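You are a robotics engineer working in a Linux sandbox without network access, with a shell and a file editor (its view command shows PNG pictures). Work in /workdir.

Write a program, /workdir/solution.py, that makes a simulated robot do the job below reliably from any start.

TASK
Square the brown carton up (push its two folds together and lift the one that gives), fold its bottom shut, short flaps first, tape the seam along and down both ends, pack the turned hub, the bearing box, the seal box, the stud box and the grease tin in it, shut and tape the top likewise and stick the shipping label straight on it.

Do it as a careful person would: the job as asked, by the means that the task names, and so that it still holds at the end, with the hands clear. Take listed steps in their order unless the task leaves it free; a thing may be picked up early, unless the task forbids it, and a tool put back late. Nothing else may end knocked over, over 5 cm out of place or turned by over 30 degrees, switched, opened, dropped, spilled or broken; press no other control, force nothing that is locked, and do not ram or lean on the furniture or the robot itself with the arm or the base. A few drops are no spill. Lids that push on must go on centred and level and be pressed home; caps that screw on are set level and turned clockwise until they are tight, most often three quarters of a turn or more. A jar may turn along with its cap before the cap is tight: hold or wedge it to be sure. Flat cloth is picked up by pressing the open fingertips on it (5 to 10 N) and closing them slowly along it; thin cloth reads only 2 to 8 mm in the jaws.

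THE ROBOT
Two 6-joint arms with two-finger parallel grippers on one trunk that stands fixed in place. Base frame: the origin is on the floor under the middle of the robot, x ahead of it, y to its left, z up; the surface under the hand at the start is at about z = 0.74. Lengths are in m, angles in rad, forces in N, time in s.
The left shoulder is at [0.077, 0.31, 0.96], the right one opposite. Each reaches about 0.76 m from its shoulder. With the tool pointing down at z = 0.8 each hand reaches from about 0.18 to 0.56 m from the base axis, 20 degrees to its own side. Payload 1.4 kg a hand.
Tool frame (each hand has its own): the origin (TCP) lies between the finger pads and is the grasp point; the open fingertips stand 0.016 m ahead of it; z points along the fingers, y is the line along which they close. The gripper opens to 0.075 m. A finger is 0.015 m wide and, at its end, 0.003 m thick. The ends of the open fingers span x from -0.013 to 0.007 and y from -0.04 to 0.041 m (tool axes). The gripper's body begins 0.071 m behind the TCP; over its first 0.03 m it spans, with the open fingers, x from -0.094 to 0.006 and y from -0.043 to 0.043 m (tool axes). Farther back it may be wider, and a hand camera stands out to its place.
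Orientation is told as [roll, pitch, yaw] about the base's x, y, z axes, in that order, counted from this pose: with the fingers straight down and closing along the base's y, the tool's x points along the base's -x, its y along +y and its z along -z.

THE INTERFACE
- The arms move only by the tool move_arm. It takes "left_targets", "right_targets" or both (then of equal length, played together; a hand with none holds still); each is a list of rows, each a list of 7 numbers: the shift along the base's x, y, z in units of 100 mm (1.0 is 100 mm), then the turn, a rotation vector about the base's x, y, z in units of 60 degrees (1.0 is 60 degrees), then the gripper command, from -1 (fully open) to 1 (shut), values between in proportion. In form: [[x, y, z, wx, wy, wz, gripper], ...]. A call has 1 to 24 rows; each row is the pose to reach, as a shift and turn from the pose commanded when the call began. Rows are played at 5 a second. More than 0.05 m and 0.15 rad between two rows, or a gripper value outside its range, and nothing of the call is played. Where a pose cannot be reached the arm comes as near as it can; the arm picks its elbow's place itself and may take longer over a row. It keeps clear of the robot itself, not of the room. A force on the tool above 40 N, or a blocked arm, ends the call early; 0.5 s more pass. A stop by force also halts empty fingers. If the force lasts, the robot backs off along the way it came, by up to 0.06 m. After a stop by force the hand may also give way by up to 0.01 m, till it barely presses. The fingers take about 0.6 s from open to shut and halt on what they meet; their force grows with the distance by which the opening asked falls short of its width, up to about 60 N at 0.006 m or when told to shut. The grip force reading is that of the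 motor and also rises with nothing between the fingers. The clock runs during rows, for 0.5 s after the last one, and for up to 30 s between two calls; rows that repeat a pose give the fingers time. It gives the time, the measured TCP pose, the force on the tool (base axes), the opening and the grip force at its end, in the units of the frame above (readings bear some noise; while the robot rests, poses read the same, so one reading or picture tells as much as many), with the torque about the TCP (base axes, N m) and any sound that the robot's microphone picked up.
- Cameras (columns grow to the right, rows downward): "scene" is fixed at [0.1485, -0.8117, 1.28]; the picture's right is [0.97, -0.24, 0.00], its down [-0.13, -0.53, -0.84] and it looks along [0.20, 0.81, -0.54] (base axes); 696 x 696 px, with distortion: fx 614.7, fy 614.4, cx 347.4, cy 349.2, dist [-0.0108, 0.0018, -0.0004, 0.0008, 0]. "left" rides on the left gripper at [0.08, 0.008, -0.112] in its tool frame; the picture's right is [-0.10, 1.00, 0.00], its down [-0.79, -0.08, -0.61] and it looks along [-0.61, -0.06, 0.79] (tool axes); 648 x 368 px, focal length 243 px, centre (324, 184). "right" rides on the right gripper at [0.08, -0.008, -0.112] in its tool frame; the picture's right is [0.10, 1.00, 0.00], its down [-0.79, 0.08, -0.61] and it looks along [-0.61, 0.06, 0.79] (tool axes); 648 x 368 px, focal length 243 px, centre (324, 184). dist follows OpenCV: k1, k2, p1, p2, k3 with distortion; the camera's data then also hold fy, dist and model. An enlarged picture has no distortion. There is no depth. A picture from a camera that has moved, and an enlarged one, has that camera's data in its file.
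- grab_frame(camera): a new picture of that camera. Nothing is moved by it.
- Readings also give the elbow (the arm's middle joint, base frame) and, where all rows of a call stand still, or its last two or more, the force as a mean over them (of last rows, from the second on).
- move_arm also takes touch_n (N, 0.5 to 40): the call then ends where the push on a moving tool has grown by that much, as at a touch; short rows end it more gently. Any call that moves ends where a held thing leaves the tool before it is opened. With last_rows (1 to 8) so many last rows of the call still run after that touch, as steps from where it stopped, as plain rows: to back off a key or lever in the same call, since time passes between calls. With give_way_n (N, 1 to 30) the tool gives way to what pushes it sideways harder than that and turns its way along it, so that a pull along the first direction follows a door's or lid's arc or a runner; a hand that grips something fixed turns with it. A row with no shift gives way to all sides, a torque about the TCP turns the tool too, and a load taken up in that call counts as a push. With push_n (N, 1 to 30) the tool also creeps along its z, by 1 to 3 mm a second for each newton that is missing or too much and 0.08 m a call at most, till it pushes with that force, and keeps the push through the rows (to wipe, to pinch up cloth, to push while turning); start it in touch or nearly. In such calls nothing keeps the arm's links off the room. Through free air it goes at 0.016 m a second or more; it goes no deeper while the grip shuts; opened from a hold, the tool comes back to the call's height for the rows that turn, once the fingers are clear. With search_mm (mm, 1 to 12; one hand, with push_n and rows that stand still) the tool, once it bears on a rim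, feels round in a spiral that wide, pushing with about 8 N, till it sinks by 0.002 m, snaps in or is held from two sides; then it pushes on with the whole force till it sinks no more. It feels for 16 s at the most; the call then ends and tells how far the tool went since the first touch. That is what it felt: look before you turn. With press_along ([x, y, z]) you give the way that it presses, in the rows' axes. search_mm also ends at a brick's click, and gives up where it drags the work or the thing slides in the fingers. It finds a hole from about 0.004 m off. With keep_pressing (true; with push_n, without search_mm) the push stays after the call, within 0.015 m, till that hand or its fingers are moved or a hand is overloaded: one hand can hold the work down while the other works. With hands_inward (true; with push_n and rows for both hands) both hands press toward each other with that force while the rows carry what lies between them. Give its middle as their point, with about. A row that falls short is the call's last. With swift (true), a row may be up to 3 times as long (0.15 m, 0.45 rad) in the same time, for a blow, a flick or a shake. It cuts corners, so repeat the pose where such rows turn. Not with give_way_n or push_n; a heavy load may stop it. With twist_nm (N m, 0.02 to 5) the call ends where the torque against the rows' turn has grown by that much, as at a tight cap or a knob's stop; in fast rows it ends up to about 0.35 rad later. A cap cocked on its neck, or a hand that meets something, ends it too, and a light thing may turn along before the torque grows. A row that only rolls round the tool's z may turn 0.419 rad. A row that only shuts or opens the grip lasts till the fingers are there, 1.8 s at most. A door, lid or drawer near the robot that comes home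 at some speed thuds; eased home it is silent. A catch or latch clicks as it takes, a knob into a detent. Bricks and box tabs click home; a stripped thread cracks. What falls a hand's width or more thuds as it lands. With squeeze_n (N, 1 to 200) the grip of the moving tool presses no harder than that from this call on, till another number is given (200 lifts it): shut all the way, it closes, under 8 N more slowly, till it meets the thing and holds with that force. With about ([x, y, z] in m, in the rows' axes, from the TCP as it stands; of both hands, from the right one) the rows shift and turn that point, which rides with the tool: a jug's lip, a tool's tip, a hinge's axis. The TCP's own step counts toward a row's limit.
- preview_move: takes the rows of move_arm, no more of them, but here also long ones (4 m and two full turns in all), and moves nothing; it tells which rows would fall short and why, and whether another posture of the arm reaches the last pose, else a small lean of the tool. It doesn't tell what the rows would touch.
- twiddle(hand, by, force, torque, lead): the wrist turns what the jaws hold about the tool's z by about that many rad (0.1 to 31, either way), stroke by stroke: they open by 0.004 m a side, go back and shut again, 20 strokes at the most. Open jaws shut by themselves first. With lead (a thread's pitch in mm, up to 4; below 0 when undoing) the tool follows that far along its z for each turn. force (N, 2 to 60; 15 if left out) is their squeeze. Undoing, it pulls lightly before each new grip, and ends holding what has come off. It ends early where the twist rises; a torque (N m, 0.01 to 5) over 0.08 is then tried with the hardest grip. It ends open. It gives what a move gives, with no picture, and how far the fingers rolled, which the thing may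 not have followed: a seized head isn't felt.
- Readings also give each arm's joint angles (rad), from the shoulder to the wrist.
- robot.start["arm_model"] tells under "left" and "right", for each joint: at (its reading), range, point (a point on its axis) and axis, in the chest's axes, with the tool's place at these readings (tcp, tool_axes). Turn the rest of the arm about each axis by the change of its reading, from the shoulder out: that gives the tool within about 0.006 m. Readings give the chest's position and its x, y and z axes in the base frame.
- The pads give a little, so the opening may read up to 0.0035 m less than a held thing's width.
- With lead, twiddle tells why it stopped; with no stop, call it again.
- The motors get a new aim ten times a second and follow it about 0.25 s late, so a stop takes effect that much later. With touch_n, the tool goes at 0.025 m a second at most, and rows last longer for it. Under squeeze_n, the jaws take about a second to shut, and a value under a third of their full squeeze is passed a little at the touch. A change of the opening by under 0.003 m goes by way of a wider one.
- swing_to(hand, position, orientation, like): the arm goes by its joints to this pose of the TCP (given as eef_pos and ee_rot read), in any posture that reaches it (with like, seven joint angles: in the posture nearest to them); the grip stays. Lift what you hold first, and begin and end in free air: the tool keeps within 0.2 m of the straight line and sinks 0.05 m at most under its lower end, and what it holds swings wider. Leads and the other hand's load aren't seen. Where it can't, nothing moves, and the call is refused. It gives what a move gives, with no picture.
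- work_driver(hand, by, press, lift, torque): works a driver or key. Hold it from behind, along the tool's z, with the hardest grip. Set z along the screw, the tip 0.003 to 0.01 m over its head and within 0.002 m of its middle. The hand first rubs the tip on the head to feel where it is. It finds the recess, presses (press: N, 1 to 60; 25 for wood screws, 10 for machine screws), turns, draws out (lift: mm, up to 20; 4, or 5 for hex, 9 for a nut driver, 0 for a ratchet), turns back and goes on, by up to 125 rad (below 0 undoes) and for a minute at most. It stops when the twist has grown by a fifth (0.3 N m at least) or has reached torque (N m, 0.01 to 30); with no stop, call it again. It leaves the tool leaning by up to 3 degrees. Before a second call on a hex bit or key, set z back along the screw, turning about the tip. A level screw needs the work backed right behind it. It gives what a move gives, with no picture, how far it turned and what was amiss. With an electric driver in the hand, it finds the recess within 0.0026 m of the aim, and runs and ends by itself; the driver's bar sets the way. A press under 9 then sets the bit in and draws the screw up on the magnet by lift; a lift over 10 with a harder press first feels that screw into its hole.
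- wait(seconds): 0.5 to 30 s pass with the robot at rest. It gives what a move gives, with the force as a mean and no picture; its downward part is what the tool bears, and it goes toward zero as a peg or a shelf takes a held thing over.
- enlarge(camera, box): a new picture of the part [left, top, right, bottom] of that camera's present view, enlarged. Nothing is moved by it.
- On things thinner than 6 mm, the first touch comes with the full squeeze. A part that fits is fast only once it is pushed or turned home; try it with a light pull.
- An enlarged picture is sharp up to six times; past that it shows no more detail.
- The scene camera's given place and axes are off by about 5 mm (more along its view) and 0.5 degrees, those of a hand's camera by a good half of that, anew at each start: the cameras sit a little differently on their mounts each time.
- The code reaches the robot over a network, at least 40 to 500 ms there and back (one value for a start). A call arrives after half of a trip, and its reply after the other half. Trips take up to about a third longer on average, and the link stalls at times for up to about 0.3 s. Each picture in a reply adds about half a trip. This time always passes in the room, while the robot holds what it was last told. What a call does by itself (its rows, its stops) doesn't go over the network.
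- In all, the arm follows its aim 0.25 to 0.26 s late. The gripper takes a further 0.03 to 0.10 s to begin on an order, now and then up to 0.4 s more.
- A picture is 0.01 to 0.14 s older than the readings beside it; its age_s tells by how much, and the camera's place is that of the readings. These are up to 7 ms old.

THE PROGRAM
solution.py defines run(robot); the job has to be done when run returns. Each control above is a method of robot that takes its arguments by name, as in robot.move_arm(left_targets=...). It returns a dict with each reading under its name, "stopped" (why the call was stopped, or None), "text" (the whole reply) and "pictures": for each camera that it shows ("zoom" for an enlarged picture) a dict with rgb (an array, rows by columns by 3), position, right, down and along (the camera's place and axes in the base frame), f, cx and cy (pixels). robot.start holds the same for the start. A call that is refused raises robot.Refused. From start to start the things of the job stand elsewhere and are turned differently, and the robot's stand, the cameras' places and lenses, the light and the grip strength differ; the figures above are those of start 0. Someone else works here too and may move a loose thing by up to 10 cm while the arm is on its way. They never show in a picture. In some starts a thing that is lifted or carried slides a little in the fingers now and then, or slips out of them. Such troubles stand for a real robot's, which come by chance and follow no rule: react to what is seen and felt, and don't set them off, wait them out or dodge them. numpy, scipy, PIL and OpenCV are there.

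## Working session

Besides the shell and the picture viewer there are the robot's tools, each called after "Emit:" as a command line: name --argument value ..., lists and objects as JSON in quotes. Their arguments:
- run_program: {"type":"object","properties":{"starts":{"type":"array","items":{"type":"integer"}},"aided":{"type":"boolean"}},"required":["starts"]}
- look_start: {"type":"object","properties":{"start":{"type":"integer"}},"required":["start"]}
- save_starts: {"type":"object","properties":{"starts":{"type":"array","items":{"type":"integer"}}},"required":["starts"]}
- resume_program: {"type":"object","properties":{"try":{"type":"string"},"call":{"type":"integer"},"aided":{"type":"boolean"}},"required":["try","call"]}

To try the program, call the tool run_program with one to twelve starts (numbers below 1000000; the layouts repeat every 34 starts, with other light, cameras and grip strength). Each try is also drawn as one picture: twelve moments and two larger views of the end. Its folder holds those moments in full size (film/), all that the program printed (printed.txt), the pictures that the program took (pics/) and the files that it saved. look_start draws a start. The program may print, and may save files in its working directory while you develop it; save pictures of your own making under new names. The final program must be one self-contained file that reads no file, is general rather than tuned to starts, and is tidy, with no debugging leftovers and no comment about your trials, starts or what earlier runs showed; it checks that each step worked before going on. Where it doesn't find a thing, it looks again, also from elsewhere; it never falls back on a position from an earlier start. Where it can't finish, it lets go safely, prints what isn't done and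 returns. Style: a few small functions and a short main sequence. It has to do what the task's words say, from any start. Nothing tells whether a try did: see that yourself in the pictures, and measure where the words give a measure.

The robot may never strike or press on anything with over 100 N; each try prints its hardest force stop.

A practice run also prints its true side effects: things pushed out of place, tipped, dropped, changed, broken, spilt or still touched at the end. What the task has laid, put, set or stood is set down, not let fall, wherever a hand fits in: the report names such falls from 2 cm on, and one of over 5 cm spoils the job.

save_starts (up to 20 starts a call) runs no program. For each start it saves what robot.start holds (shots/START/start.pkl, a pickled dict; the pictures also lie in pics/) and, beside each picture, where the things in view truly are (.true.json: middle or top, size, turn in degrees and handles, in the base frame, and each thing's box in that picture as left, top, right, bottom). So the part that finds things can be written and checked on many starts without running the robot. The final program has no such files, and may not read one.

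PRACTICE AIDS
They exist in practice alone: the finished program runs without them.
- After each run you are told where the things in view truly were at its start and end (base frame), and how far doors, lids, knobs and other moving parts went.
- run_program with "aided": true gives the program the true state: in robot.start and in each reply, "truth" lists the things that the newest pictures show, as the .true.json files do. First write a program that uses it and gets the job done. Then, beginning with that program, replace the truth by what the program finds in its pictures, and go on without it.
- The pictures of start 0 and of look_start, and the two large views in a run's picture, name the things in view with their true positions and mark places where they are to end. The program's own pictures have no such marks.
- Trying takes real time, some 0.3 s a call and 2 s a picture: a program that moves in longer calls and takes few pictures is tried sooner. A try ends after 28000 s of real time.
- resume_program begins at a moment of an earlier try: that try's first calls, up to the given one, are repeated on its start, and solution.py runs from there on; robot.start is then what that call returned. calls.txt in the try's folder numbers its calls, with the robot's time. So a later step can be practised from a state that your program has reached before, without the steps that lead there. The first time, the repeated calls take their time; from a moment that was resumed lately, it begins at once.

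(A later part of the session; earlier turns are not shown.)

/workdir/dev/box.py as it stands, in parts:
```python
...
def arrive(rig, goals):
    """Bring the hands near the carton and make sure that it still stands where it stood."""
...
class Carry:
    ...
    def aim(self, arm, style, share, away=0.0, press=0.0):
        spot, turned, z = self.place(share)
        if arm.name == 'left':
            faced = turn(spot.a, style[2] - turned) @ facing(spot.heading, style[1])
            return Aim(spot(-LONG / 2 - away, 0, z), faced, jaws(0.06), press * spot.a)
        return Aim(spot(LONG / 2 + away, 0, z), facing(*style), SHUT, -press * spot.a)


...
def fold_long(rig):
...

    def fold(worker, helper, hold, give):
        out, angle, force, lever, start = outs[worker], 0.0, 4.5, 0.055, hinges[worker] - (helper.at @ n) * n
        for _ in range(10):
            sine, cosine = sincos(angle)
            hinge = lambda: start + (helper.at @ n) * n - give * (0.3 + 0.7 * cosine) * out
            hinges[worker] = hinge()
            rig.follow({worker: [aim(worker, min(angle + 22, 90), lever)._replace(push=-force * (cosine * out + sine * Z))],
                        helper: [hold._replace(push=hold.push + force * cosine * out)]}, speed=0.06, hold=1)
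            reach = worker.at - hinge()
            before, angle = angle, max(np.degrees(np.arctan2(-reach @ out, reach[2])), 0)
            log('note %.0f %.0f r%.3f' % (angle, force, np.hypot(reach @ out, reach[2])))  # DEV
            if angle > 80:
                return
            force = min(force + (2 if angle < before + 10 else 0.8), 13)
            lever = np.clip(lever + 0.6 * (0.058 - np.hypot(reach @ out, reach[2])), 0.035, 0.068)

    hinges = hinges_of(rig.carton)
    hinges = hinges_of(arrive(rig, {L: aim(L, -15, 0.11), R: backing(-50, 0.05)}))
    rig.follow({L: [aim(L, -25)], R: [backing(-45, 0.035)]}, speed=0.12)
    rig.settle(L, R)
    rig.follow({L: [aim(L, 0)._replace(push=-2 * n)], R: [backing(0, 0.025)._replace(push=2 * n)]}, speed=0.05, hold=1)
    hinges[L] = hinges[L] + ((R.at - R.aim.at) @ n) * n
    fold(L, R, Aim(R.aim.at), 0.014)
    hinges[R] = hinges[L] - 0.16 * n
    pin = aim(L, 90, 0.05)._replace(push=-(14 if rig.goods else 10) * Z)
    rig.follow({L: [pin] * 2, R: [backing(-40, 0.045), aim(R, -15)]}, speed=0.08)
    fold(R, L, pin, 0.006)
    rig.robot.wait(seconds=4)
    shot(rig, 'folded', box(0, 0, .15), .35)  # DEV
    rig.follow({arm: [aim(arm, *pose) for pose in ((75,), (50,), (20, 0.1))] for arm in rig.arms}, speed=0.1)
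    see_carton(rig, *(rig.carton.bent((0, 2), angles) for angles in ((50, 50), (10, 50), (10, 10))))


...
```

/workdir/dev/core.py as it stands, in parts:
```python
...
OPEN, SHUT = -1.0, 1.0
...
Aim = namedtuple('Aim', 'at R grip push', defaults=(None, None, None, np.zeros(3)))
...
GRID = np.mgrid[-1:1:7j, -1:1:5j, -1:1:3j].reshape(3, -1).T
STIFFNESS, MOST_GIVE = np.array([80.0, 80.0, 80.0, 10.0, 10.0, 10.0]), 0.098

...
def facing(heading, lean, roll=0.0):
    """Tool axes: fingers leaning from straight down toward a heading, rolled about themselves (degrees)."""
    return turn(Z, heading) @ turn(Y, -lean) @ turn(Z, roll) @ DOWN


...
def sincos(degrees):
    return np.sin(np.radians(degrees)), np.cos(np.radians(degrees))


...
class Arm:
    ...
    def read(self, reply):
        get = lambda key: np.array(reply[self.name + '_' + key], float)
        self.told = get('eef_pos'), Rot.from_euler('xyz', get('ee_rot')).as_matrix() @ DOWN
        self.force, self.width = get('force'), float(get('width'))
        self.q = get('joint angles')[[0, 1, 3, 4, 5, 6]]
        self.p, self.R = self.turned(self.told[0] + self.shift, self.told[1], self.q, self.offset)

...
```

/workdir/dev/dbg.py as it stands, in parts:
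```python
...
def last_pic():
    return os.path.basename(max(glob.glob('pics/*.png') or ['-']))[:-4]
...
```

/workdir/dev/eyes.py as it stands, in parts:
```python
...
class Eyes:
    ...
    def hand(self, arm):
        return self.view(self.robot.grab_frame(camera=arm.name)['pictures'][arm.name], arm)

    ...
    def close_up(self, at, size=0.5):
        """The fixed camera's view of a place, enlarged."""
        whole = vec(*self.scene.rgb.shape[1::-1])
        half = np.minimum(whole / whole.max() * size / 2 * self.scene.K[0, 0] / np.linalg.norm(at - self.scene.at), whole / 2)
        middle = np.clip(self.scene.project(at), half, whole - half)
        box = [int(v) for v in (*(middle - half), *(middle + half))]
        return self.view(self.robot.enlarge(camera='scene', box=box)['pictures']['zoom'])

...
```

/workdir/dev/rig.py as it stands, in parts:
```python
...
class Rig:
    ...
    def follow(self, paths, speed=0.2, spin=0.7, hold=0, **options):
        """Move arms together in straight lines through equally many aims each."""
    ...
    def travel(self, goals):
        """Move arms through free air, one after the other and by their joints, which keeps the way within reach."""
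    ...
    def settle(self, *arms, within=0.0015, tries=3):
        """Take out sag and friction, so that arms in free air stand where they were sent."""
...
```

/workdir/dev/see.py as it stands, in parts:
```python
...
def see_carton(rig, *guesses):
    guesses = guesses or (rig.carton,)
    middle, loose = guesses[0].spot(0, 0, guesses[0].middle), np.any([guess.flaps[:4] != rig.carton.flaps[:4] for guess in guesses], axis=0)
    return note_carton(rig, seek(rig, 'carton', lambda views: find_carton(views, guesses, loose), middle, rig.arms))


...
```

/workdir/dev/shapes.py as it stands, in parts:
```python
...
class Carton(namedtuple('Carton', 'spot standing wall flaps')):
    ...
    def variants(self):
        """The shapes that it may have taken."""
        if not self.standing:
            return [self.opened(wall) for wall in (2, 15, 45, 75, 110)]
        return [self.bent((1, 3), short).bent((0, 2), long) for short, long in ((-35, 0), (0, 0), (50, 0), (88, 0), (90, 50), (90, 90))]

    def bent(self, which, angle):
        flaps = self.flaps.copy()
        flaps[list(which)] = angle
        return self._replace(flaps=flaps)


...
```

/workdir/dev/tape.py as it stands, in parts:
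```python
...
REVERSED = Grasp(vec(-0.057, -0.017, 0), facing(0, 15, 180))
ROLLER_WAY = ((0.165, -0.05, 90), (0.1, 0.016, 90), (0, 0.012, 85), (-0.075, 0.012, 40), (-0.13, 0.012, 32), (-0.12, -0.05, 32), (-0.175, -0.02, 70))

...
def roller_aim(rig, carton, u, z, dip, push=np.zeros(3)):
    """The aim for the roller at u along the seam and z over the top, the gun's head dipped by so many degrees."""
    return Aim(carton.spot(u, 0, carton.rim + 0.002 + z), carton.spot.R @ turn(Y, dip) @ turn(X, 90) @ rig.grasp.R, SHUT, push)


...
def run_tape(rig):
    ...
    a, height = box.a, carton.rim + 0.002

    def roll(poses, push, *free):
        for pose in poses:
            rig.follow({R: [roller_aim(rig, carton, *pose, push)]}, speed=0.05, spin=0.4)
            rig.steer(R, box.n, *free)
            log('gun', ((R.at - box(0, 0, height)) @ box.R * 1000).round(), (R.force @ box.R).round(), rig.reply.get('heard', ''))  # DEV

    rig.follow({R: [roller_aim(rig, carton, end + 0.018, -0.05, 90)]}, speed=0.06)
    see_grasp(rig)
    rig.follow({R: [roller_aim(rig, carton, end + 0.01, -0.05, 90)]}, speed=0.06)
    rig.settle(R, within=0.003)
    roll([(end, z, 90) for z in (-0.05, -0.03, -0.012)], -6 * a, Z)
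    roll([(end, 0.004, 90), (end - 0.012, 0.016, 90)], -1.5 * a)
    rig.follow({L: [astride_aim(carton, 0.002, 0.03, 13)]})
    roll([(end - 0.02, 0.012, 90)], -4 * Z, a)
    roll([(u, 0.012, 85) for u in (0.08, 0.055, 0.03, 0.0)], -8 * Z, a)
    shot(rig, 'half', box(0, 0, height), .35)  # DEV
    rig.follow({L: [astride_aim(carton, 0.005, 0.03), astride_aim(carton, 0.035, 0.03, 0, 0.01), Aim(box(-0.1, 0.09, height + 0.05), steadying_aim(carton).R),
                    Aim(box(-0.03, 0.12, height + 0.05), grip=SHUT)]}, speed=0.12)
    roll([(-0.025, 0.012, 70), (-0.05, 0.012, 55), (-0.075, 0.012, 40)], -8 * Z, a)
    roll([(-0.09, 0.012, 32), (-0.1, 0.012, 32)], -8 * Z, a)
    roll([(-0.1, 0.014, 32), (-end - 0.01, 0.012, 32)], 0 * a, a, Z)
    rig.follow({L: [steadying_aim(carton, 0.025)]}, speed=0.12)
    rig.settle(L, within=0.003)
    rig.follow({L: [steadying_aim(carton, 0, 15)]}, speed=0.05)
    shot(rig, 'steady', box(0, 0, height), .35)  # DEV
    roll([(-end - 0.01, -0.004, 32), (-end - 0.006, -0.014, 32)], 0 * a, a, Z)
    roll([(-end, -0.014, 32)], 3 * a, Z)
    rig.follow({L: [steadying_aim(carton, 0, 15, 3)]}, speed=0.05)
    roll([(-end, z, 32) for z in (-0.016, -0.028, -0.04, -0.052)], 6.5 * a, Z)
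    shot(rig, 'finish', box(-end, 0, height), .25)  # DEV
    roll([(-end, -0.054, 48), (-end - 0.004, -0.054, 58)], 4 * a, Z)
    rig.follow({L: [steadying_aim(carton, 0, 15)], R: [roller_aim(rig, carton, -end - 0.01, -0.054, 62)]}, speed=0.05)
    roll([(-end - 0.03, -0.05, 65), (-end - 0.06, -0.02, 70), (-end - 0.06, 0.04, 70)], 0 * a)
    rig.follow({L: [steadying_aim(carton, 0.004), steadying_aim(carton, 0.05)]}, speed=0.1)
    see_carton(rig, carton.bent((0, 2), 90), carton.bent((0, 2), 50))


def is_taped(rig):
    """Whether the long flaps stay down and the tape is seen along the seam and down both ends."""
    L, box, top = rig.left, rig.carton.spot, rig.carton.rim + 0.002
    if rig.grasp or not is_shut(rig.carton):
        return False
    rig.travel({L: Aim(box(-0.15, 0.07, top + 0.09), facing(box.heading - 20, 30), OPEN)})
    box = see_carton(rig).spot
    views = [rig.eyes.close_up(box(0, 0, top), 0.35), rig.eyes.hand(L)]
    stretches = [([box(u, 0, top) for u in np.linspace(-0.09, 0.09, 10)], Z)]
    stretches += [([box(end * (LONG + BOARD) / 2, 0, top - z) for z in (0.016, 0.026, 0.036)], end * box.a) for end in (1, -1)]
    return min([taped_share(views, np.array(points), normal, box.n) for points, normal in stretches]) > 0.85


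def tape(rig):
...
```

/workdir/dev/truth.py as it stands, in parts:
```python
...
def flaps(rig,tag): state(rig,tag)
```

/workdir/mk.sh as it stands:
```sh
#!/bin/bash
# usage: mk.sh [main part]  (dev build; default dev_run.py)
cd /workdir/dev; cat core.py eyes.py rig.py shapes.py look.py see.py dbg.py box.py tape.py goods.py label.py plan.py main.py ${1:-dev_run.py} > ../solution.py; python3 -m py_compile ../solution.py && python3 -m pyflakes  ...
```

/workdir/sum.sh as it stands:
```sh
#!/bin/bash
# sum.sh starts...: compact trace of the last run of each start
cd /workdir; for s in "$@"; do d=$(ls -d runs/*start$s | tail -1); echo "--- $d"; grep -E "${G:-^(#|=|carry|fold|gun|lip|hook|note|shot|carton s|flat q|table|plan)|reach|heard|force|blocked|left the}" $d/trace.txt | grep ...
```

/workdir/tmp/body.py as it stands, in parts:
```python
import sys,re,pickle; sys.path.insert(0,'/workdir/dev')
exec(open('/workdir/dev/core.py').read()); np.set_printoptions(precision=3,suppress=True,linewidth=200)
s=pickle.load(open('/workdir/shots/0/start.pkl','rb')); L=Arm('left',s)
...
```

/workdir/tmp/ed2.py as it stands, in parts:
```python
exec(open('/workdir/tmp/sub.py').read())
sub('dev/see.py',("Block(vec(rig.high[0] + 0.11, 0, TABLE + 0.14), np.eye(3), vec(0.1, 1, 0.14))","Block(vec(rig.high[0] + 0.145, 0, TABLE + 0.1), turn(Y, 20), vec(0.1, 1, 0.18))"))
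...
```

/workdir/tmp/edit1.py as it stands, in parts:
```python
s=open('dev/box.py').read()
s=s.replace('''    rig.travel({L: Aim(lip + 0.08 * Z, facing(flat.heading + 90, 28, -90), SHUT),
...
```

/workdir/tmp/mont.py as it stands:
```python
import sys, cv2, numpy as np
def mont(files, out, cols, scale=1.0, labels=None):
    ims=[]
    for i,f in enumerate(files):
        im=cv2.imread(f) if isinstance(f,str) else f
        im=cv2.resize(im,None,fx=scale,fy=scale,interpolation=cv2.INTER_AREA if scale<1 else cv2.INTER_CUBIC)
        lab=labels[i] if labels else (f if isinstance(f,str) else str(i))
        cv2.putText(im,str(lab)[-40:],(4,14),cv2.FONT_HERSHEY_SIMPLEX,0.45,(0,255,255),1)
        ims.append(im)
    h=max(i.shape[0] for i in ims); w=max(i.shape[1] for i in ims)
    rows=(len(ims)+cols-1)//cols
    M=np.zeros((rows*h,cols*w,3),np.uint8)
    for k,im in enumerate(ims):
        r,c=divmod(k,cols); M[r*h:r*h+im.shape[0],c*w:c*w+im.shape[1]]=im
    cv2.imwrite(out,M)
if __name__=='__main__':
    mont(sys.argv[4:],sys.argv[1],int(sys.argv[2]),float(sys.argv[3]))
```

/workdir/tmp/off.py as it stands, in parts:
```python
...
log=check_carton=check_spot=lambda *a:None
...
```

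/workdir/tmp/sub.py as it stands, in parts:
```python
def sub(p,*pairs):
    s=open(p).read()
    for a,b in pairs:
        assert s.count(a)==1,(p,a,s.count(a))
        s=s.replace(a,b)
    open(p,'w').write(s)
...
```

```bash
cd /workdir; sed -n '/===== long/,$p' runs/060_start85/trace.txt | cut -c1-130 | head -64; for s in 68 75 93; do sed -n '/===== long /,/===== tape /p' runs/060_start$s/trace.txt | grep -E '^(fold|note|##)' | tr '\n' ';' | cut -c1-900; echo; done
```

```text
===== long t=263.20 cpu 17 19:14:20
carry [(0, 65, 0), (77.56159106008715, 60, -45)] 0.09
R t266 at 534,-309,860 e -3,-1,-2 d 0,0,0 F -4,2,0 w0.0 c2/4 
L t269 at 455,-38,865 e 0,2,3 d 0,0,0 F 0,0,2 w59.3 c6/1 
carton q 0.84
## 228 0.496,-0.173,-73 w87 [-1 89 -4 81] err -2,3,-0 lbf=91 lw=88 rbf=90
L t271 at 460,-50,864 e 0,3,3 d 0,0,0 F -2,2,0 w59.3 c7/1 
R t271 at 529,-293,855 e -4,-1,-6 d 0,0,0 F 3,-3,0 w0.0 c6/4 
L t272 at 458,-52,861 e -2,1,-1 d 0,0,0 F 0,0,-1 w59.3 c6/1 
R t272 at 534,-294,864 e 1,-2,3 d -1,0,0 F -3,2,0 w0.0 c2/4 
L t273 at 460,-53,861 e 0,0,0 d 0,0,0 F -1,0,0 w59.3 c7/1 
R t273 at 533,-292,864 e 0,0,3 d 0,0,0 F -5,2,1 w0.0 c1/4 
R t274 at 534,-293,864 e 1,-1,2 d 0,0,0 F -2,2,0 w0.0 c1/4 
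L t276 at 464,-70,864 e -2,2,3 d 0,0,0 F -1,6,1 w59.3 c26/5 
R t276 at 531,-278,858 e 4,-4,-4 d 0,-1,0 F 2,-6,-1 w0.0 c28/4 
L t281 at 401,-70,864 e 1,-1,3 d 0,0,0 F -4,5,1 w59.3 c27/5 
R t281 at 565,-215,862 e 9,-5,1 d -1,-2,0 F 4,-4,-1 w0.0 c34/6 
shot 236 down lbf=91 lw=87 rbf=90
L t283 at 375,-46,857 e 1,0,-4 d 0,1,0 F 1,0,-1 w59.3 c8/1 
R t283 at 582,-234,862 e 0,0,0 d 0,0,0 F -3,1,0 w0.0 c2/4 
carton q 0.74
## 240 0.482,-0.143,-41 w86 [-1 88 -1 81] err -2,3,-1 lbf=91 lw=88 rbf=89
fold [((45, 55, -20), 0.06), ((45, 45, 0), 0.06)]
R t288 at 404,-233,945 e -1,0,3 d 0,0,0 F 1,-1,1 w0.0 c0/3 
L t294 at 553,-59,1020 e 0,2,4 d 0,-1,0 F -5,1,-2 w0.2 c8/1 
carton q 0.76
## 246 0.482,-0.143,-40 w87 [-1 88 -1 81] err -1,3,-0 lbf=91 lw=88 rbf=89
L t296 at 550,-60,971 e 0,3,6 d 0,0,0 F 2,-1,1 w0.2 c9/1 
R t296 at 413,-224,936 e -1,-2,1 d -1,0,0 F -1,0,0 w0.0 c3/3 
L t297 at 551,-62,967 e 0,1,2 d 0,0,0 F 0,-1,0 w0.2 c10/2 
R t297 at 413,-223,934 e -1,0,-1 d 0,0,0 F -1,0,0 w0.0 c4/4 
L t297 at 550,-63,960 e -1,0,-5 d 0,0,0 F 1,0,0 w0.2 c8/1 
R t297 at 414,-222,934 e 0,0,-2 d 0,0,0 F -1,1,-1 w0.0 c5/4 
L t298 at 550,-64,961 e -1,-1,-4 d 0,0,0 F -5,2,-2 w0.2 c8/1 
R t298 at 414,-222,935 e 1,0,0 d 0,0,0 F 2,-1,0 w0.0 c4/4 
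L t300 at 535,-83,967 e 1,-1,-3 d 0,0,0 F 3,0,1 w0.2 c20/3 
R t300 at 432,-203,940 e 2,0,4 d 1,-1,0 F -1,-3,2 w0.0 c9/5 
L t302 at 522,-107,972 e 9,0,10 d -1,-2,0 F -2,6,0 w0.2 c46/8 
R t302 at 432,-202,940 e 2,1,4 d 1,0,0 F -4,-3,2 w0.0 c19/8 
note 14 4 r0.063
L t303 at 512,-118,963 e 5,-4,11 d -2,-2,-1 F -1,6,0 w0.2 c48/8 
R t303 at 432,-202,940 e 2,1,4 d 1,-1,0 F -3,-4,0 w0.0 c21/9 
note 30 5 r0.061
L t305 at 504,-126,953 e 3,-7,11 d -2,-2,-1 F 3,3,4 w0.2 c53/9 
R t305 at 432,-202,940 e 2,1,4 d 1,-1,0 F -3,-4,1 w0.0 c22/9 
note 45 6 r0.060
L t306 at 491,-128,931 e 0,-13,2 d -2,-1,-1 F 5,0,5 w0.2 c51/9 
R t306 at 432,-202,940 e 2,2,4 d 1,0,0 F -2,-4,0 w0.0 c20/8 
note 69 7 r0.058
L t308 at 485,-120,916 e 4,-14,5 d -3,-2,-1 F 2,0,6 w0.2 c65/12 
R t308 at 432,-201,940 e 2,3,4 d 1,-1,1 F -1,-1,0 w0.0 c11/6 
note 85 8 r0.057
L t310 at 498,-130,931 e 19,-22,21 d -6,-6,-2 F 0,-2,1 w0.2 c125/24 stopped in row 7 (left hand): the arm was blocked (hand on som
R t310 at 419,-220,969 e 2,-1,1 d 1,0,0 F -1,0,0 w0.0 c4/3 stopped in row 7 (left hand): the arm was blocked (hand on something ou
L t311 at 501,-131,938 e 0,0,0 d 0,0,0 F 3,-2,3 w0.2 c8/1 
R t312 at 419,-220,969 e 0,0,0 d 0,0,0 F -1,0,0 w0.0 c1/4 
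note fold the long flaps stopped in row 7 (left hand): the arm was blocked (hand on something outside); the commanded pose is now 
L t314 at 497,-104,1035 e 1,-2,2 d 0,0,0 F -4,2,-3 w0.2 c5/1 
R t317 at 420,-249,1066 e 0,0,-2 d 0,1,0 F -1,1,-1 w0.0 c6/4 
carton q 0.63
## 265 0.478,-0.148,-39 w87 [39 90 48 90] err -3,3,-0 bbf=50 lbf=91 lw=88 rbf=90
fold [((45, 55, 0), 0.06), ((45, 45, 0), 0.06)]
L t320 at 546,-64,1019 e 0,0,2 d 0,0,0 F -3,1,0 w0.2 c6/1 
R t322 at 404,-242,942 e 1,-2,-1 d 0,0,0 F 1,-2,1 w0.0 c3/3 
## 264 0.416,-0.173,-85 w90 [ 1 91 -5 90] err 1,1,-0 lbf=92 lw=90 rbf=90;## 275 0.405,-0.185,-50 w90 [-1 92 -5 91] err 0,1,-1 lbf=92 lw=90 rbf=90;fold [((45, 55, 0), 0.06), ((45, 55, 0), 0.06)];## 281 0.405,-0.184,-50 w90 [-1 92 -4 91] err -1,2,-1 lbf=92 lw=90 rbf=90;note 7 4 r0.052;note 26 6 r0.057;note 46 7 r0.056;note 84 8 r0.073;note 27 4 r0.061;note 46 5 r0.066;note 61 6 r0.066;note 75 7 r0.063;note 75 8 r0.057;note 76 10 r0.059;note 76 12 r0.060;note 76 13 r0.060;note 76 13 r0.060;note 76 13 r0.060;## 309 0.409,-0.186,-48 w88 [38 90 52 90] err 1,0,-1 bbf=53 fbf=41 lbf=92 lw=87 rbf=90;fold [((45, 55, 0), 0.06), ((45, 55, 0), 0.06)];## 314 0.409,-0.185,-48 w87 [39 90 52 90] err 1,0,-1 bbf=53 fbf=41 lbf=92 lw=87 rbf=90;note 48 4 r0.081;note 77 5 r0.067;note 83 6 r0.053;note 40 4 r0.076;note 63 5 r0.065;note 78 6 r0.059;note 84 7 r0.053;## 332 0.414,-0.179,-49 w87 [48 90 52 90] err 0,2

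## 242 0.420,-0.173,-73 w88 [ 0 89 -5 89] err 3,4,-0 lbf=91 lw=88 rbf=89;## 252 0.445,-0.203,-40 w86 [ 5 85 -2 89] err 2,1,-0 lbf=91 lw=87 rbf=89;fold [((45, 55, -20), 0.06), ((35, 45, 0), 0.06)];## 257 0.445,-0.203,-40 w86 [ 4 85 -2 89] err 3,1,0 lbf=91 lw=87 rbf=89;note 14 4 r0.068;note 32 5 r0.064;note 45 6 r0.063;note 67 7 r0.061;note 85 8 r0.059;note 25 4 r0.060;note 43 5 r0.064;note 58 6 r0.061;note 73 7 r0.058;note 87 8 r0.057;## 280 0.441,-0.198,-38 w84 [49 90 51 90] err 3,0,-1 bbf=53 fbf=52 lbf=91 lw=87 rbf=89;

## 289 0.422,-0.170,-73 w88 [ -1  90 -12  88] err 2,2,-0 lbf=91 lw=88 rbf=89;## 299 0.446,-0.202,-40 w87 [ 1 89  9 88] err 1,0,-1 lbf=91 lw=87 rbf=89;fold [((45, 55, -20), 0.06), ((35, 45, 0), 0.06)];## 304 0.446,-0.203,-39 w87 [ 1 89  9 88] err 2,-1,-0 lbf=91 lw=87 rbf=89;note 11 4 r0.064;note 28 5 r0.058;note 44 6 r0.057;note 71 7 r0.057;note 84 8 r0.059;note 23 4 r0.057;note 44 5 r0.060;note 61 6 r0.062;note 80 7 r0.061;note 84 8 r0.058;## 328 0.446,-0.200,-40 w87 [49 90 51 90] err 2,-2,-1 bbf=53 fbf=52 lbf=91 lw=87 rbf=89;
```

```bash
cd /workdir && grep -h "blocked" runs/05*/trace.txt runs/06*/trace.txt | grep '^L' | cut -c1-100 | head -20; echo; cat runs/060_start68/trace.txt runs/060_start75/trace.txt runs/060_start93/trace.txt | grep -E '^[LR] t' | awk '{for(i=1;i<=NF;i++) if($i ~ /^c[0-9]+\//){split(substr($i,2),a,"/"); print a[1], a[2], $0}}' | sort -n -r | cut -c1-90 | awk 'NR%4==1' | head -12; echo; grep -n "blocked" runs/060_start85/calls.txt | head -3 | cut -c1-600; sed -n 205,207p runs/060_start85/calls.txt | cut -c1-300
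```

```text
L t465 at 432,-194,925 e -2,-7,16 d -3,-1,-2 F 0,0,-1 w0.0 c124/24 stopped in row 2 (left hand): the
L t1126 at 453,-197,851 e 16,-24,15 d -5,-4,-1 F 0,1,2 w0.0 c133/23 stopped in row 8 (left hand): th
L t207 at 580,-3,824 e 33,-16,41 d -7,-8,-1 F 0,-1,0 w65.2 c153/27 stopped in row 1 (left hand): the
L t225 at 579,-12,824 e 32,-25,41 d -7,-9,-2 F -1,0,0 w65.3 c153/28 stopped in row 1 (left hand): th
L t243 at 585,-4,824 e 38,-17,41 d -6,-9,-1 F 0,-1,0 w65.3 c154/27 stopped in row 1 (left hand): the
L t260 at 579,-14,824 e 31,-26,41 d -8,-9,-3 F -1,0,-1 w65.1 c152/27 stopped in row 1 (left hand): t
L t278 at 580,-3,824 e 32,-16,41 d -7,-7,-2 F -1,0,0 w65.1 c152/27 stopped in row 1 (left hand): the
L t310 at 498,-130,931 e 19,-22,21 d -6,-6,-2 F 0,-2,1 w0.2 c125/24 stopped in row 7 (left hand): th

156 3 R t228 at 425,-305,874 e -12,-134,40 d 0,1,1 F -3,0,0 w43.2 c156/3 stopped in row 4 
102 14 L t486 at 430,-160,914 e -3,-1,4 d 0,1,0 F 2,1,15 w0.0 c102/14 
101 22 L t374 at 397,-167,913 e -8,-14,2 d -3,0,-2 F 0,-1,14 w0.0 c101/22 
100 22 L t379 at 394,-168,913 e -11,-16,2 d -3,1,-3 F 1,-1,13 w0.0 c100/22 
100 22 L t371 at 395,-167,913 e -9,-15,3 d -2,1,-2 F 1,0,13 w0.0 c100/22 
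100 17 L t375 at 448,-179,914 e 6,-11,4 d -2,-2,-1 F 2,0,10 w0.1 c100/17 
100 17 L t370 at 449,-179,914 e 6,-11,4 d -2,-2,-1 F 3,2,11 w0.1 c100/17 
99 22 L t369 at 395,-167,913 e -10,-15,3 d -2,0,-3 F 0,2,13 w0.0 c99/22 
99 19 L t509 at 406,-140,913 e 0,0,3 d 1,1,0 F 1,1,17 w0.1 c99/19 
96 13 L t608 at 439,-160,913 e 0,0,4 d 1,1,1 F 0,2,14 w0.0 c96/13 
93 16 L t346 at 440,-176,913 e -1,-7,3 d -1,-1,-1 F 1,3,10 w0.0 c93/16 
91 17 L t1038 at 397,-139,839 e 2,3,4 d 1,0,1 F 0,2,17 w0.2 c91/17 

205 283.3 s grab_frame
206 283.5 s grab_frame
207 288.5 s move_arm
```

```bash
cd /workdir && cat > tmp/ed1.py <<'EOF'
exec(open('/workdir/tmp/sub.py').read())
sub('dev/core.py',("10.0, 10.0, 10.0]), 0.098","10.0, 10.0, 10.0]), 0.095"))
sub('dev/tape.py',
("(-0.13, 0.012, 32), (-0.12, -0.05, 32), (-0.175","(-0.13, 0.012, 22), (-0.12, -0.058, 22), (-0.175"),
("ROLLER_WAY = ((0.165, -0.05, 90)","ROLLER_WAY = ((0.165, -0.055, 90)"),
("end + 0.018, -0.05, 90)","end + 0.018, -0.055, 90)"),
("end + 0.01, -0.05, 90)","end + 0.01, -0.055, 90)"),
("for z in (-0.05, -0.03, -0.012)], -6 * a, Z)","for z in (-0.055, -0.035, -0.012)], -6 * a, Z)"),
("roll([(-0.1, 0.014, 32), (-end - 0.01, 0.012, 32)], 0 * a, a, Z)","roll([(-0.1, 0.014, 28), (-end - 0.01, 0.012, 22)], 0 * a, a, Z)"),
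("roll([(-end - 0.01, -0.004, 32), (-end - 0.006, -0.014, 32)], 0 * a, a, Z)","roll([(-end - 0.01, -0.004, 22), (-end - 0.006, -0.014, 22)], 0 * a, a, Z)"),
("roll([(-end, -0.014, 32)], 3 * a, Z)","roll([(-end, -0.014, 22)], 3 * a, Z)"),
("roll([(-end, z, 32) for z in (-0.016, -0.028, -0.04, -0.052)], 6.5 * a, Z)","roll([(-end, z, 22) for z in (-0.016, -0.03, -0.044, -0.058)], 7 * a, Z)"),
("roll([(-end, -0.054, 48), (-end - 0.004, -0.054, 58)], 4 * a, Z)","roll([(-end, -0.06, 35), (-end, -0.06, 48), (-end - 0.004, -0.06, 58)], 4 * a, Z)"),
("roller_aim(rig, carton, -end - 0.01, -0.054, 62)","roller_aim(rig, carton, -end - 0.01, -0.058, 62)"),
("""    L, box, top = rig.left, rig.carton.spot, rig.carton.rim + 0.002
""","""    (L, R), box, top = rig.arms, rig.carton.spot, rig.carton.rim + 0.002
"""),
("""    rig.travel({L: Aim(box(-0.15, 0.07, top + 0.09), facing(box.heading - 20, 30), OPEN)})
    box = see_carton(rig).spot
    views = [rig.eyes.close_up(box(0, 0, top), 0.35), rig.eyes.hand(L)]
""","""    rig.travel({L: Aim(box(-0.15, 0.07, top + 0.09), facing(box.heading - 20, 30), OPEN),
                R: Aim(box(0.2, -0.11, top + 0.05), facing(box.heading + 90, 20), OPEN)})
    box = see_carton(rig).spot
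    views = [rig.eyes.close_up(box(0, 0, top), 0.35), rig.eyes.hand(L), rig.eyes.hand(R)]
    log('shot', last_pic())  # DEV
"""))
sub('dev/shapes.py',("for short, long in ((-35, 0), (0, 0), (50, 0), (88, 0), (90, 50), (90, 90))]","\n                for short, long in ((-35, 0), (0, 0), (50, 0), (88, 0), (90, (0, 50)), (90, 50), (90, 90))]"),
("bent((0, 2), long) \n","bent((0, 2), long)\n"))
sub('dev/box.py',
("""    def fold(worker, helper, hold, give):
        out, angle, force, lever, start = outs[worker], 0.0, 4.5, 0.055, hinges[worker] - (helper.at @ n) * n
        for _ in range(10):
""","""    def fold(worker, helper, hold, give, angle):
        out, force, lever, start = outs[worker], 4.5, 0.055, hinges[worker] - (helper.at @ n) * n
        for _ in range(8):
"""),
("""    hinges = hinges_of(rig.carton)
    hinges = hinges_of(arrive(rig, {L: aim(L, -15, 0.11), R: backing(-50, 0.05)}))
    rig.follow({L: [aim(L, -25)], R: [backing(-45, 0.035)]}, speed=0.12)
    rig.settle(L, R)
    rig.follow({L: [aim(L, 0)._replace(push=-2 * n)], R: [backing(0, 0.025)._replace(push=2 * n)]}, speed=0.05, hold=1)
    hinges[L] = hinges[L] + ((R.at - R.aim.at) @ n) * n
    fold(L, R, Aim(R.aim.at), 0.014)
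    hinges[R] = hinges[L] - 0.16 * n
    pin = aim(L, 90, 0.05)._replace(push=-(14 if rig.goods else 10) * Z)
    rig.follow({L: [pin] * 2, R: [backing(-40, 0.045), aim(R, -15)]}, speed=0.08)
    fold(R, L, pin, 0.006)
""","""    hinges, (near, far) = hinges_of(rig.carton), np.clip(rig.carton.flaps[[0, 2]], 0, 55)
    hinges = hinges_of(arrive(rig, {L: aim(L, far - 15, 0.11), R: backing(-50, 0.05)}))
    rig.follow({L: [aim(L, far - 25)], R: [backing(-45, 0.035)]}, speed=0.12)
    rig.settle(L, R)
    sine, cosine = sincos(far)
    rig.follow({L: [aim(L, far, 0.055)._replace(push=-2 * (cosine * n + sine * Z))],
                R: [backing(near, 0.025)._replace(push=2 * cosine * n)]}, speed=0.05, hold=1)
    hinges[L] = hinges[L] + ((R.at - R.aim.at) @ n) * n
    fold(L, R, Aim(R.aim.at), 0.014, far)
    hinges[R] = hinges[L] - 0.16 * n
    pin = aim(L, 90)._replace(at=L.at, push=-(13 if rig.carton.flaps[4] > 45 else 10) * Z)
    rig.follow({L: [pin] * 2, R: [backing(-40, 0.045), aim(R, near - 15)]}, speed=0.08)
    fold(R, L, pin, 0.006, near)
"""))
EOF
python3 tmp/ed1.py; cat tmp/sub.py; ./mk.sh; cat tmp/p2.py; (time python3 tmp/p2.py) 2>&1 | cut -c1-110
```

```text
def sub(p,*pairs):
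    s=open(p).read()
    for a,b in pairs:
        assert s.count(a)==1,(p,a,s.count(a))
        s=s.replace(a,b)
    open(p,'w').write(s)
def cut(p,a,b,new):
    s=open(p).read(); i=s.index(a); j=s.index(b,i) if b else len(s); open(p,'w').write(s[:i]+new+s[j:])
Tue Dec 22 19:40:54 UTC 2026
exec(open('tmp/off.py').read())
import multiprocessing as mp
def one(i):
    global log
    out=[]; log=lambda *a: out.append(' '.join(map(str,a)))
    rig=layout(i); t=time.time()
    rig.rest=gun_rest(rig); note_gun(rig,rig.rest); out.clear()
    zones=plan_stations(rig)
    pickle.dump(([(s.at,s.heading) for s in (rig.rest,rig.opening,rig.folding,rig.taping)],[tuple(z) for z in zones]),open('tmp/plan_%d.pkl'%i,'wb'))
    for k in GOODS: rig.blocks.pop(k,None)
    note_carton(rig,both_ends_up(rig.taping)[1].bent(range(4),90)); s,e=labelling_station(rig)
    return '%d %.2f %s lab %.2f,%.2f,%.0f e%.2f %.0fs'%(i,rig.low[0],' '.join(out)[5:],*s.at[:2],s.heading,e,time.time()-t) if s.off(rig.taping)>.001 or e<.06 else '%d %.2f %s %.0fs'%(i,rig.low[0],' '.join(out)[5:],time.time()-t)
if __name__=='__main__':
    ids=list(map(int,sys.argv[1:])) or range(34)
    with mp.Pool(2) as p:
        for r in p.imap(one,ids): print(r.replace('0.','.'),flush=True)
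0 .22 .41,-.17,-90 e.05 | .37,-.17,-75 e-.05 | .38,-.24,-42 e-.05 | lab .38,-.24,-42 e-.05 64s
1 .22 .45,-.23,-90 e.07 | .41,-.17,-85 e.06 | .42,-.18,-42 e-.01 | 3s
2 .37 .52,-.17,-100 e-.05 | .50,-.15,-75 e.06 | .49,-.14,-42 e-.05 | lab .49,-.14,-42 e.04 13s
3 .27 .43,-.17,-90 e.07 | .41,-.17,-85 e.06 | .42,-.18,-42 e-.01 | 2s
4 .27 .43,-.17,-90 e-.05 | .41,-.17,-75 e.06 | .42,-.18,-42 e-.01 | 3s
5 .32 .53,-.23,-120 e.07 | .45,-.17,-75 e.06 | .44,-.18,-42 e-.04 | lab .46,-.18,-42 e.06 5s
6 .32 .49,-.29,-120 e-.02 | .45,-.17,-95 e.06 | .44,-.18,-42 e-.04 | lab .46,-.18,-42 e.06 4s
7 .27 .43,-.17,-90 e.07 | .41,-.17,-75 e.06 | .42,-.18,-42 e-.01 | 2s
8 .32 .49,-.29,-120 e.00 | .45,-.17,-95 e.06 | .44,-.18,-42 e-.04 | lab .46,-.18,-42 e.06 4s
9 .22 .41,-.31,-120 e.07 | .41,-.17,-85 e.06 | .42,-.18,-42 e-.01 | 6s
10 .27 .43,-.17,-90 e.07 | .41,-.17,-85 e.06 | .42,-.18,-42 e-.01 | 2s
11 .27 .43,-.17,-90 e.07 | .41,-.17,-85 e.06 | .42,-.18,-42 e-.01 | 2s
12 .27 .41,-.17,-80 e.07 | .41,-.17,-85 e.06 | .42,-.18,-42 e-.01 | 2s
13 .22 .43,-.17,-90 e.07 | .41,-.17,-85 e.06 | .42,-.18,-42 e-.01 | 2s
14 .22 .43,-.17,-90 e.07 | .41,-.17,-85 e.06 | .42,-.18,-42 e-.01 | 2s
15 .32 .47,-.19,-90 e.07 | .45,-.17,-95 e.06 | .44,-.18,-42 e-.04 | lab .46,-.18,-42 e.06 2s
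16 .22 .43,-.17,-90 e.07 | .41,-.17,-85 e.06 | .42,-.18,-42 e-.01 | 2s
17 .32 .47,-.19,-90 e.07 | .45,-.17,-95 e.06 | .44,-.18,-42 e-.04 | lab .46,-.18,-42 e.06 2s
18 .27 .43,-.17,-80 e.07 | .41,-.17,-85 e.06 | .42,-.18,-42 e-.01 | 2s
19 .22 .43,-.21,-90 e.07 | .39,-.17,-85 e.06 | .42,-.18,-42 e-.01 | 4s
20 .32 .49,-.29,-120 e-.03 | .45,-.17,-95 e.06 | .44,-.18,-42 e-.04 | lab .46,-.18,-42 e.06 4s
21 .22 .41,-.31,-120 e.07 | .37,-.27,-95 e.05 | .42,-.18,-42 e-.01 | 29s
22 .32 .45,-.31,-110 e-.04 | .45,-.17,-95 e.06 | .44,-.18,-42 e-.04 | lab .46,-.18,-42 e.06 2s
23 .27 .41,-.17,-80 e.07 | .41,-.17,-85 e.06 | .42,-.18,-42 e-.01 | 2s
24 .32 .47,-.17,-90 e-.05 | .45,-.17,-75 e.06 | .44,-.18,-42 e-.04 | lab .46,-.18,-42 e.06 3s
25 .32 .47,-.17,-90 e.07 | .45,-.17,-95 e.06 | .44,-.18,-42 e-.04 | lab .46,-.18,-42 e.06 2s
26 .27 .43,-.17,-90 e.07 | .41,-.17,-85 e.06 | .42,-.18,-42 e-.01 | 2s
27 .27 .43,-.17,-80 e.07 | .41,-.17,-85 e.06 | .42,-.18,-42 e-.01 | 2s
28 .32 .47,-.19,-100 e.07 | .45,-.17,-95 e.06 | .44,-.18,-42 e-.04 | lab .46,-.18,-42 e.06 2s
29 .32 .47,-.17,-90 e.07 | .45,-.17,-75 e.06 | .44,-.18,-42 e-.04 | lab .46,-.18,-42 e.06 2s
30 .32 .47,-.17,-90 e.07 | .45,-.17,-95 e.06 | .44,-.18,-42 e-.04 | lab .46,-.18,-42 e.06 2s
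31 .27 .43,-.17,-90 e.07 | .41,-.17,-85 e.06 | .42,-.18,-42 e-.01 | 2s
32 .27 .45,-.29,-120 e.07 | .41,-.17,-85 e.06 | .42,-.18,-42 e-.01 | 4s
33 .27 .43,-.17,-90 e.07 | .41,-.17,-85 e.06 | .42,-.18,-42 e-.01 | 2s

real	1m36.396s
user	3m9.447s
sys	0m0.197s
```

Emit:
resume_program --try "060_start75" --call 244 --aided true

```text
start 75: the program ran to its end; ended at 1001 s after 426 calls; force stops 0; side effects: none; picture: runs/061_start75/film.png
truly, at the start (base frame, m): brown carton middle [0.45, -0.125, 0.742], turned -90.0 degrees; turned hub middle [0.49, 0.199, 0.755], turned 74.0 degrees; brown carton inside top [0.41, -0.125, 0.818], turned -90.0 degrees; bearing box middle [0.346, 0.024, 0.75], turned 169.0 degrees; seal box middle [0.321, 0.172, 0.751], turned 34.0 degrees; stud box middle [0.478, 0.04, 0.754], turned -144.0 degrees; grease tin middle [0.338, 0.253, 0.753], turned -25.0 degrees; shipping label middle [0.568, 0.11, 0.815], turned -90.0 degrees; brown carton left bottom flap middle [0.37, -0.095, 0.748], turned to 0.0 degrees (shut 90.0, open 0.0); brown carton front bottom flap middle [0.366, -0.125, 0.742], turned to 0.0 degrees (shut 90.0, open 0.0); brown carton left wall middle [0.45, -0.095, 0.748], turned to 2.0 degrees (shut 90.0, open 0.0); brown carton back bottom flap middle [0.366, -0.275, 0.751], turned to 0.0 degrees (shut 90.0, open 0.0); brown carton right bottom flap middle [0.37, -0.305, 0.744], turned to -0.0 degrees (shut 90.0, open 0.0); brown carton back wall middle [0.45, -0.275, 0.751], turned to 178.0 degrees (shut 90.0, open 0.0); brown carton left top flap middle [0.53, -0.095, 0.748], turned to 0.0 degrees (shut 90.0, open 0.0); brown carton right wall middle [0.45, -0.305, 0.744],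 turned to 2.0 degrees (shut 90.0, open 0.0)
truly, at the end (base frame, m): brown carton middle [0.399, -0.245, 0.861], turned -37.0 degrees; turned hub middle [0.49, 0.199, 0.755], turned 74.0 degrees; brown carton inside top [0.446, -0.184, 0.901], turned -37.0 degrees; bearing box middle [0.426, 0.124, 0.75], turned -90.0 degrees; seal box middle [0.321, 0.172, 0.751], turned 34.0 degrees; stud box middle [0.426, 0.298, 0.754], turned 1.0 degrees; brown carton left bottom flap middle [0.392, -0.146, 0.903], turned to 90.7 degrees (shut 90.0, open 0.0); brown carton left wall middle [0.363, -0.121, 0.861], turned to 87.5 degrees (shut 90.0, open 0.0); brown carton right wall middle [0.533, -0.25, 0.861], turned to 87.5 degrees (shut 90.0, open 0.0); brown carton right bottom flap middle [0.504, -0.226, 0.903], turned to 90.2 degrees (shut 90.0, open 0.0); brown carton back bottom flap middle [0.474, -0.157, 0.907], turned to 90.3 degrees (shut 90.0, open 0.0); brown carton front bottom flap middle [0.422, -0.215, 0.907], turned to 90.3 degrees (shut 90.0, open 0.0); brown carton back wall middle [0.497, -0.127, 0.861], turned to 92.5 degrees (shut 90.0, open 0.0); brown carton right top flap middle [0.533, -0.25, 0.782], turned to 0.0 degrees (shut 90.0, open 0.0); brown carton left top flap middle [0.363, -0.121, 0.782], turned to -0.0 degrees (shut 90.0, open 0.0); brown carton back top flap middle [0.497, -0.126, 0.778], turned to -0.9 degrees (shut 90.0, open 0.0)
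truly, parts that move: brown carton left bottom flap turns from 90 (shut) to 0 (open) degrees: 0 at the start, 0 to 151.3 on the way, 90.7 at the end; brown carton front bottom flap turns from 90 (shut) to 0 (open) degrees: 0 at the start, -0.2 to 90.3 on the way, 90.3 at the end; brown carton left wall turns from 90 (shut) to 0 (open) degrees: 2 at the start, 2 to 92.4 on the way, 87.5 at the end; brown carton back bottom flap turns from 90 (shut) to 0 (open) degrees: 0 at the start, 0 to 90.3 on the way, 90.3 at the end; brown carton right bottom flap turns from 90 (shut) to 0 (open) degrees: -0 at the start, -0 to 148.2 on the way, 90.2 at the end; brown carton back wall turns from 90 (shut) to 0 (open) degrees: 178 at the start, 45 to 178 on the way, 92.5 at the end; brown carton left top flap turns from 90 (shut) to 0 (open) degrees: 0 at the start, 0 to 0 on the way, -0 at the end; brown carton right wall turns from 90 (shut) to 0 (open) degrees: 2 at the start, 2 to 135 on the way, 87.5 at the end
FAIL tape Stuck('could not tape the seam')
```

```bash
cd /workdir && G='^(=|note|gun|shot|##)|leant|left the|reach|blocked' V='^note [0-9]+ [0-9]+ r' W=120 P=0 ./sum.sh 75 | head -75
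```

```text
--- runs/061_start75
gun in hand q0.54 [4.161 0.65  1.418] [ 0.319 -5.109  1.252] err [ 2. -4.  5.]
## 305 0.442,-0.195,-37 w84 [49 89 50 90] err 2,3,-0 bbf=53 fbf=52 lbf=91 lw=87 rbf=89
## 313 0.440,-0.195,-39 w86 [ 89  90 103  90] err 3,-2,-2 bbf=90 fbf=90 lbf=91 lw=87 rbf=90
gun in hand q0.59 [3.165 1.7   4.386] [-0.066  3.195  0.783] err [ 7. -4.  1.]
gun [117.  -1. -53.] [ 6. -0. -5.] 
gun [117.  -1. -39.] [ 5. -0. -6.] rip
gun [117.   0. -13.] [ 5. -0. -5.] rip
gun [111.  -0.   8.] [-1. -1. -4.] 
gun [85.  0. 16.] [ 1.  0. -6.] 
gun [92. -2.  9.] [-1. -0. -3.] rip
gun [85. -4.  9.] [1. 0. 4.] rip
gun [64.  1.  9.] [1. 0. 2.] rip
gun [31. -0.  9.] [2. 0. 3.] rip
gun [-0.  0.  9.] [3. 1. 3.] rip
shot 332 half bbf=90 fbf=90 lbf=91 lw=87 rbf=90
gun [-31.  -0.  11.] [ 2. -1.  5.] rip
gun [-48.  -1.  13.] [1. 0. 4.] rip
gun [-75.  -2.  15.] [1. 0. 3.] rip, rip
gun [-90.   0.  15.] [ 3. -0.  3.] 
gun [-98.  -0.  15.] [ 1. -0.  2.] rip
gun [-103.    7.   23.] [ 1.  1. -3.] 
gun [-129.    3.   14.] [ 1. -0. -4.] 
shot 347 steady bbf=90 fbf=90 lbf=91 lw=87 rbf=90
gun [-129.    1.   -3.] [ 0. -0. -3.] 
gun [-125.   -0.  -12.] [-0. -1. -3.] 
gun [-117.   -2.  -12.] [-4. -0. -4.] rip
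gun [-115.   -2.  -12.] [-7.  1. -5.] 
gun [-116.    1.  -29.] [-7.  0. -5.] rip
gun [-116.    1.  -44.] [-6.  0. -2.] 
gun [-116.    1.  -59.] [-7. -1. -1.] 
shot 357 finish bbf=90 fbf=90 lbf=91 lw=87 rbf=90
gun [-115.    1.  -61.] [-3. -1. -3.] 
gun [-113.    2.  -62.] [-5.  0. -5.] snap
gun [-116.   11.  -50.] [-5.  0. -2.] 
gun [-145.   -7.  -62.] [-0. -1. -5.] 
gun [-175.   -2.  -32.] [ 0. -1. -6.] 
gun [-175.    1.   28.] [-0. -1. -4.] 
## 368 0.441,-0.195,-37 w83 [84 90 86 90] err 3,3,0 bbf=90 fbf=90 lbf=91 lw=87 rbf=90
gun in hand q0.49 [-0.978 -0.058 -2.41 ] [ 0.457 -2.118 -0.189] err [ 4. -2.  7.]
## 393 0.441,-0.194,-37 w84 [84 90 88 90] err 3,4,-0 bbf=90 fbf=90 lbf=91 lw=87 rbf=90
shot 396_right
note tape [21 21 21 21 22 21 21 20 20 18]
note tape [0 0 0]
note tape [23 22 23]
gun in hand q0.56 [4.104 0.505 1.228] [ 0.395 -6.007  1.149] err [ 3. -5.  7.]
## 419 0.441,-0.195,-37 w84 [84 90 88 90] err 3,3,-0 bbf=90 fbf=90 lbf=91 lw=87 rbf=90
## 426 0.447,-0.193,-37 w84 [83 90 89 90] err 2,-1,-0 bbf=90 fbf=90 lbf=91 lw=87 rbf=90
gun in hand q0.55 [2.696 1.203 3.051] [-1.569  2.266  0.632] err [ 5. -4.  2.]
gun [116.  -0. -56.] [ 7.  0. -4.] 
gun [116.  -1. -41.] [ 8.  0. -7.] rip
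gun [115.   0. -15.] [ 4.  0. -6.] rip
gun [112.  -2.   8.] [-3. -0. -5.] 
gun [86.  0. 17.] [ 3.  1. -3.] 
gun [90. -2. 10.] [2. 1. 0.] rip
gun [86. -2. 10.] [2. 0. 4.] 
gun [65.  1. 10.] [1. 1. 3.] rip
gun [31.  0. 10.] [1. 0. 3.] rip
gun [ 0.  1. 10.] [-0. -1.  2.] rip
shot 444 half bbf=90 fbf=90 lbf=91 lw=87 rbf=90
gun [-32.  -0.  12.] [3. 1. 4.] rip
gun [-50.  -1.  13.] [-0. -0.  4.] rip
gun [-73.  -3.  14.] [ 1. -1.  6.] rip
gun [-88.  -0.  14.] [ 1. -1.  4.] rip
gun [-97.  -1.  14.] [ 1. -0.  2.] rip
gun [-106.    8.   21.] [ 2. -1. -5.] 
gun [-129.    2.   13.] [ 0. -0. -4.] 
shot 458 steady bbf=90 fbf=90 lbf=91 lw=87 rbf=90
gun [-129.    1.   -2.] [ 2. -0. -2.] 
gun [-125.   -1.  -14.] [-0. -0. -4.] 
gun [-118.    2.  -12.] [-4.  1. -4.] rip
gun [-116.    0.  -13.] [-7.  0. -5.] 
gun [-117.    0.  -30.] [-6. -1. -3.] 
gun [-117.    0.  -44.] [-4.  0. -1.] 
gun [-117.    0.  -57.] [-8.  0. -5.] 
```

```bash
cd /workdir && grep -E "^note|^shot" runs/061_start75/trace.txt | grep -vE '^note [0-9]+ [0-9]+ r' | tr '\n' ';' | cut -c1-1500; ls runs/061_start75/pics | sed -n '1,3p'; python3 tmp/mont.py tmp/m1.png 2 1 runs/061_start75/pics/{394,395,396}_*.png runs/061_start75/pics/357_*.png
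```

```text
shot 332 half bbf=90 fbf=90 lbf=91 lw=87 rbf=90;shot 347 steady bbf=90 fbf=90 lbf=91 lw=87 rbf=90;shot 357 finish bbf=90 fbf=90 lbf=91 lw=87 rbf=90;shot 396_right;note tape [21 21 21 21 22 21 21 20 20 18];note tape [0 0 0];note tape [23 22 23];shot 444 half bbf=90 fbf=90 lbf=91 lw=87 rbf=90;shot 458 steady bbf=90 fbf=90 lbf=91 lw=87 rbf=90;shot 467 finish bbf=90 fbf=90 lbf=91 lw=87 rbf=90;shot 506_right;note tape [21 21 21 21 21 22 20 19 19 19];note tape [0 0 0];note tape [22 23 22];shot 556 half bbf=90 fbf=90 lbf=91 lw=87 rbf=90;shot 570 steady bbf=90 fbf=90 lbf=91 lw=87 rbf=90;shot 579 finish bbf=90 fbf=90 lbf=91 lw=87 rbf=90;shot 618_right;note tape [21 21 21 21 22 21 19 19 19 18];note tape [0 0 0];note tape [22 22 23];shot 669 half bbf=90 fbf=90 lbf=91 lw=88 rbf=90;shot 681 steady bbf=90 fbf=90 lbf=91 lw=88 rbf=90;shot 690 finish bbf=90 fbf=90 lbf=91 lw=88 rbf=90;shot 728_right;note tape [21 21 21 21 22 22 20 20 19 18];note tape [0 0 0];note tape [22 22 23];note FAIL tape Stuck('could not tape the seam') [('until', 1208)];
289_zoom.json
289_zoom.png
290_right.json
```

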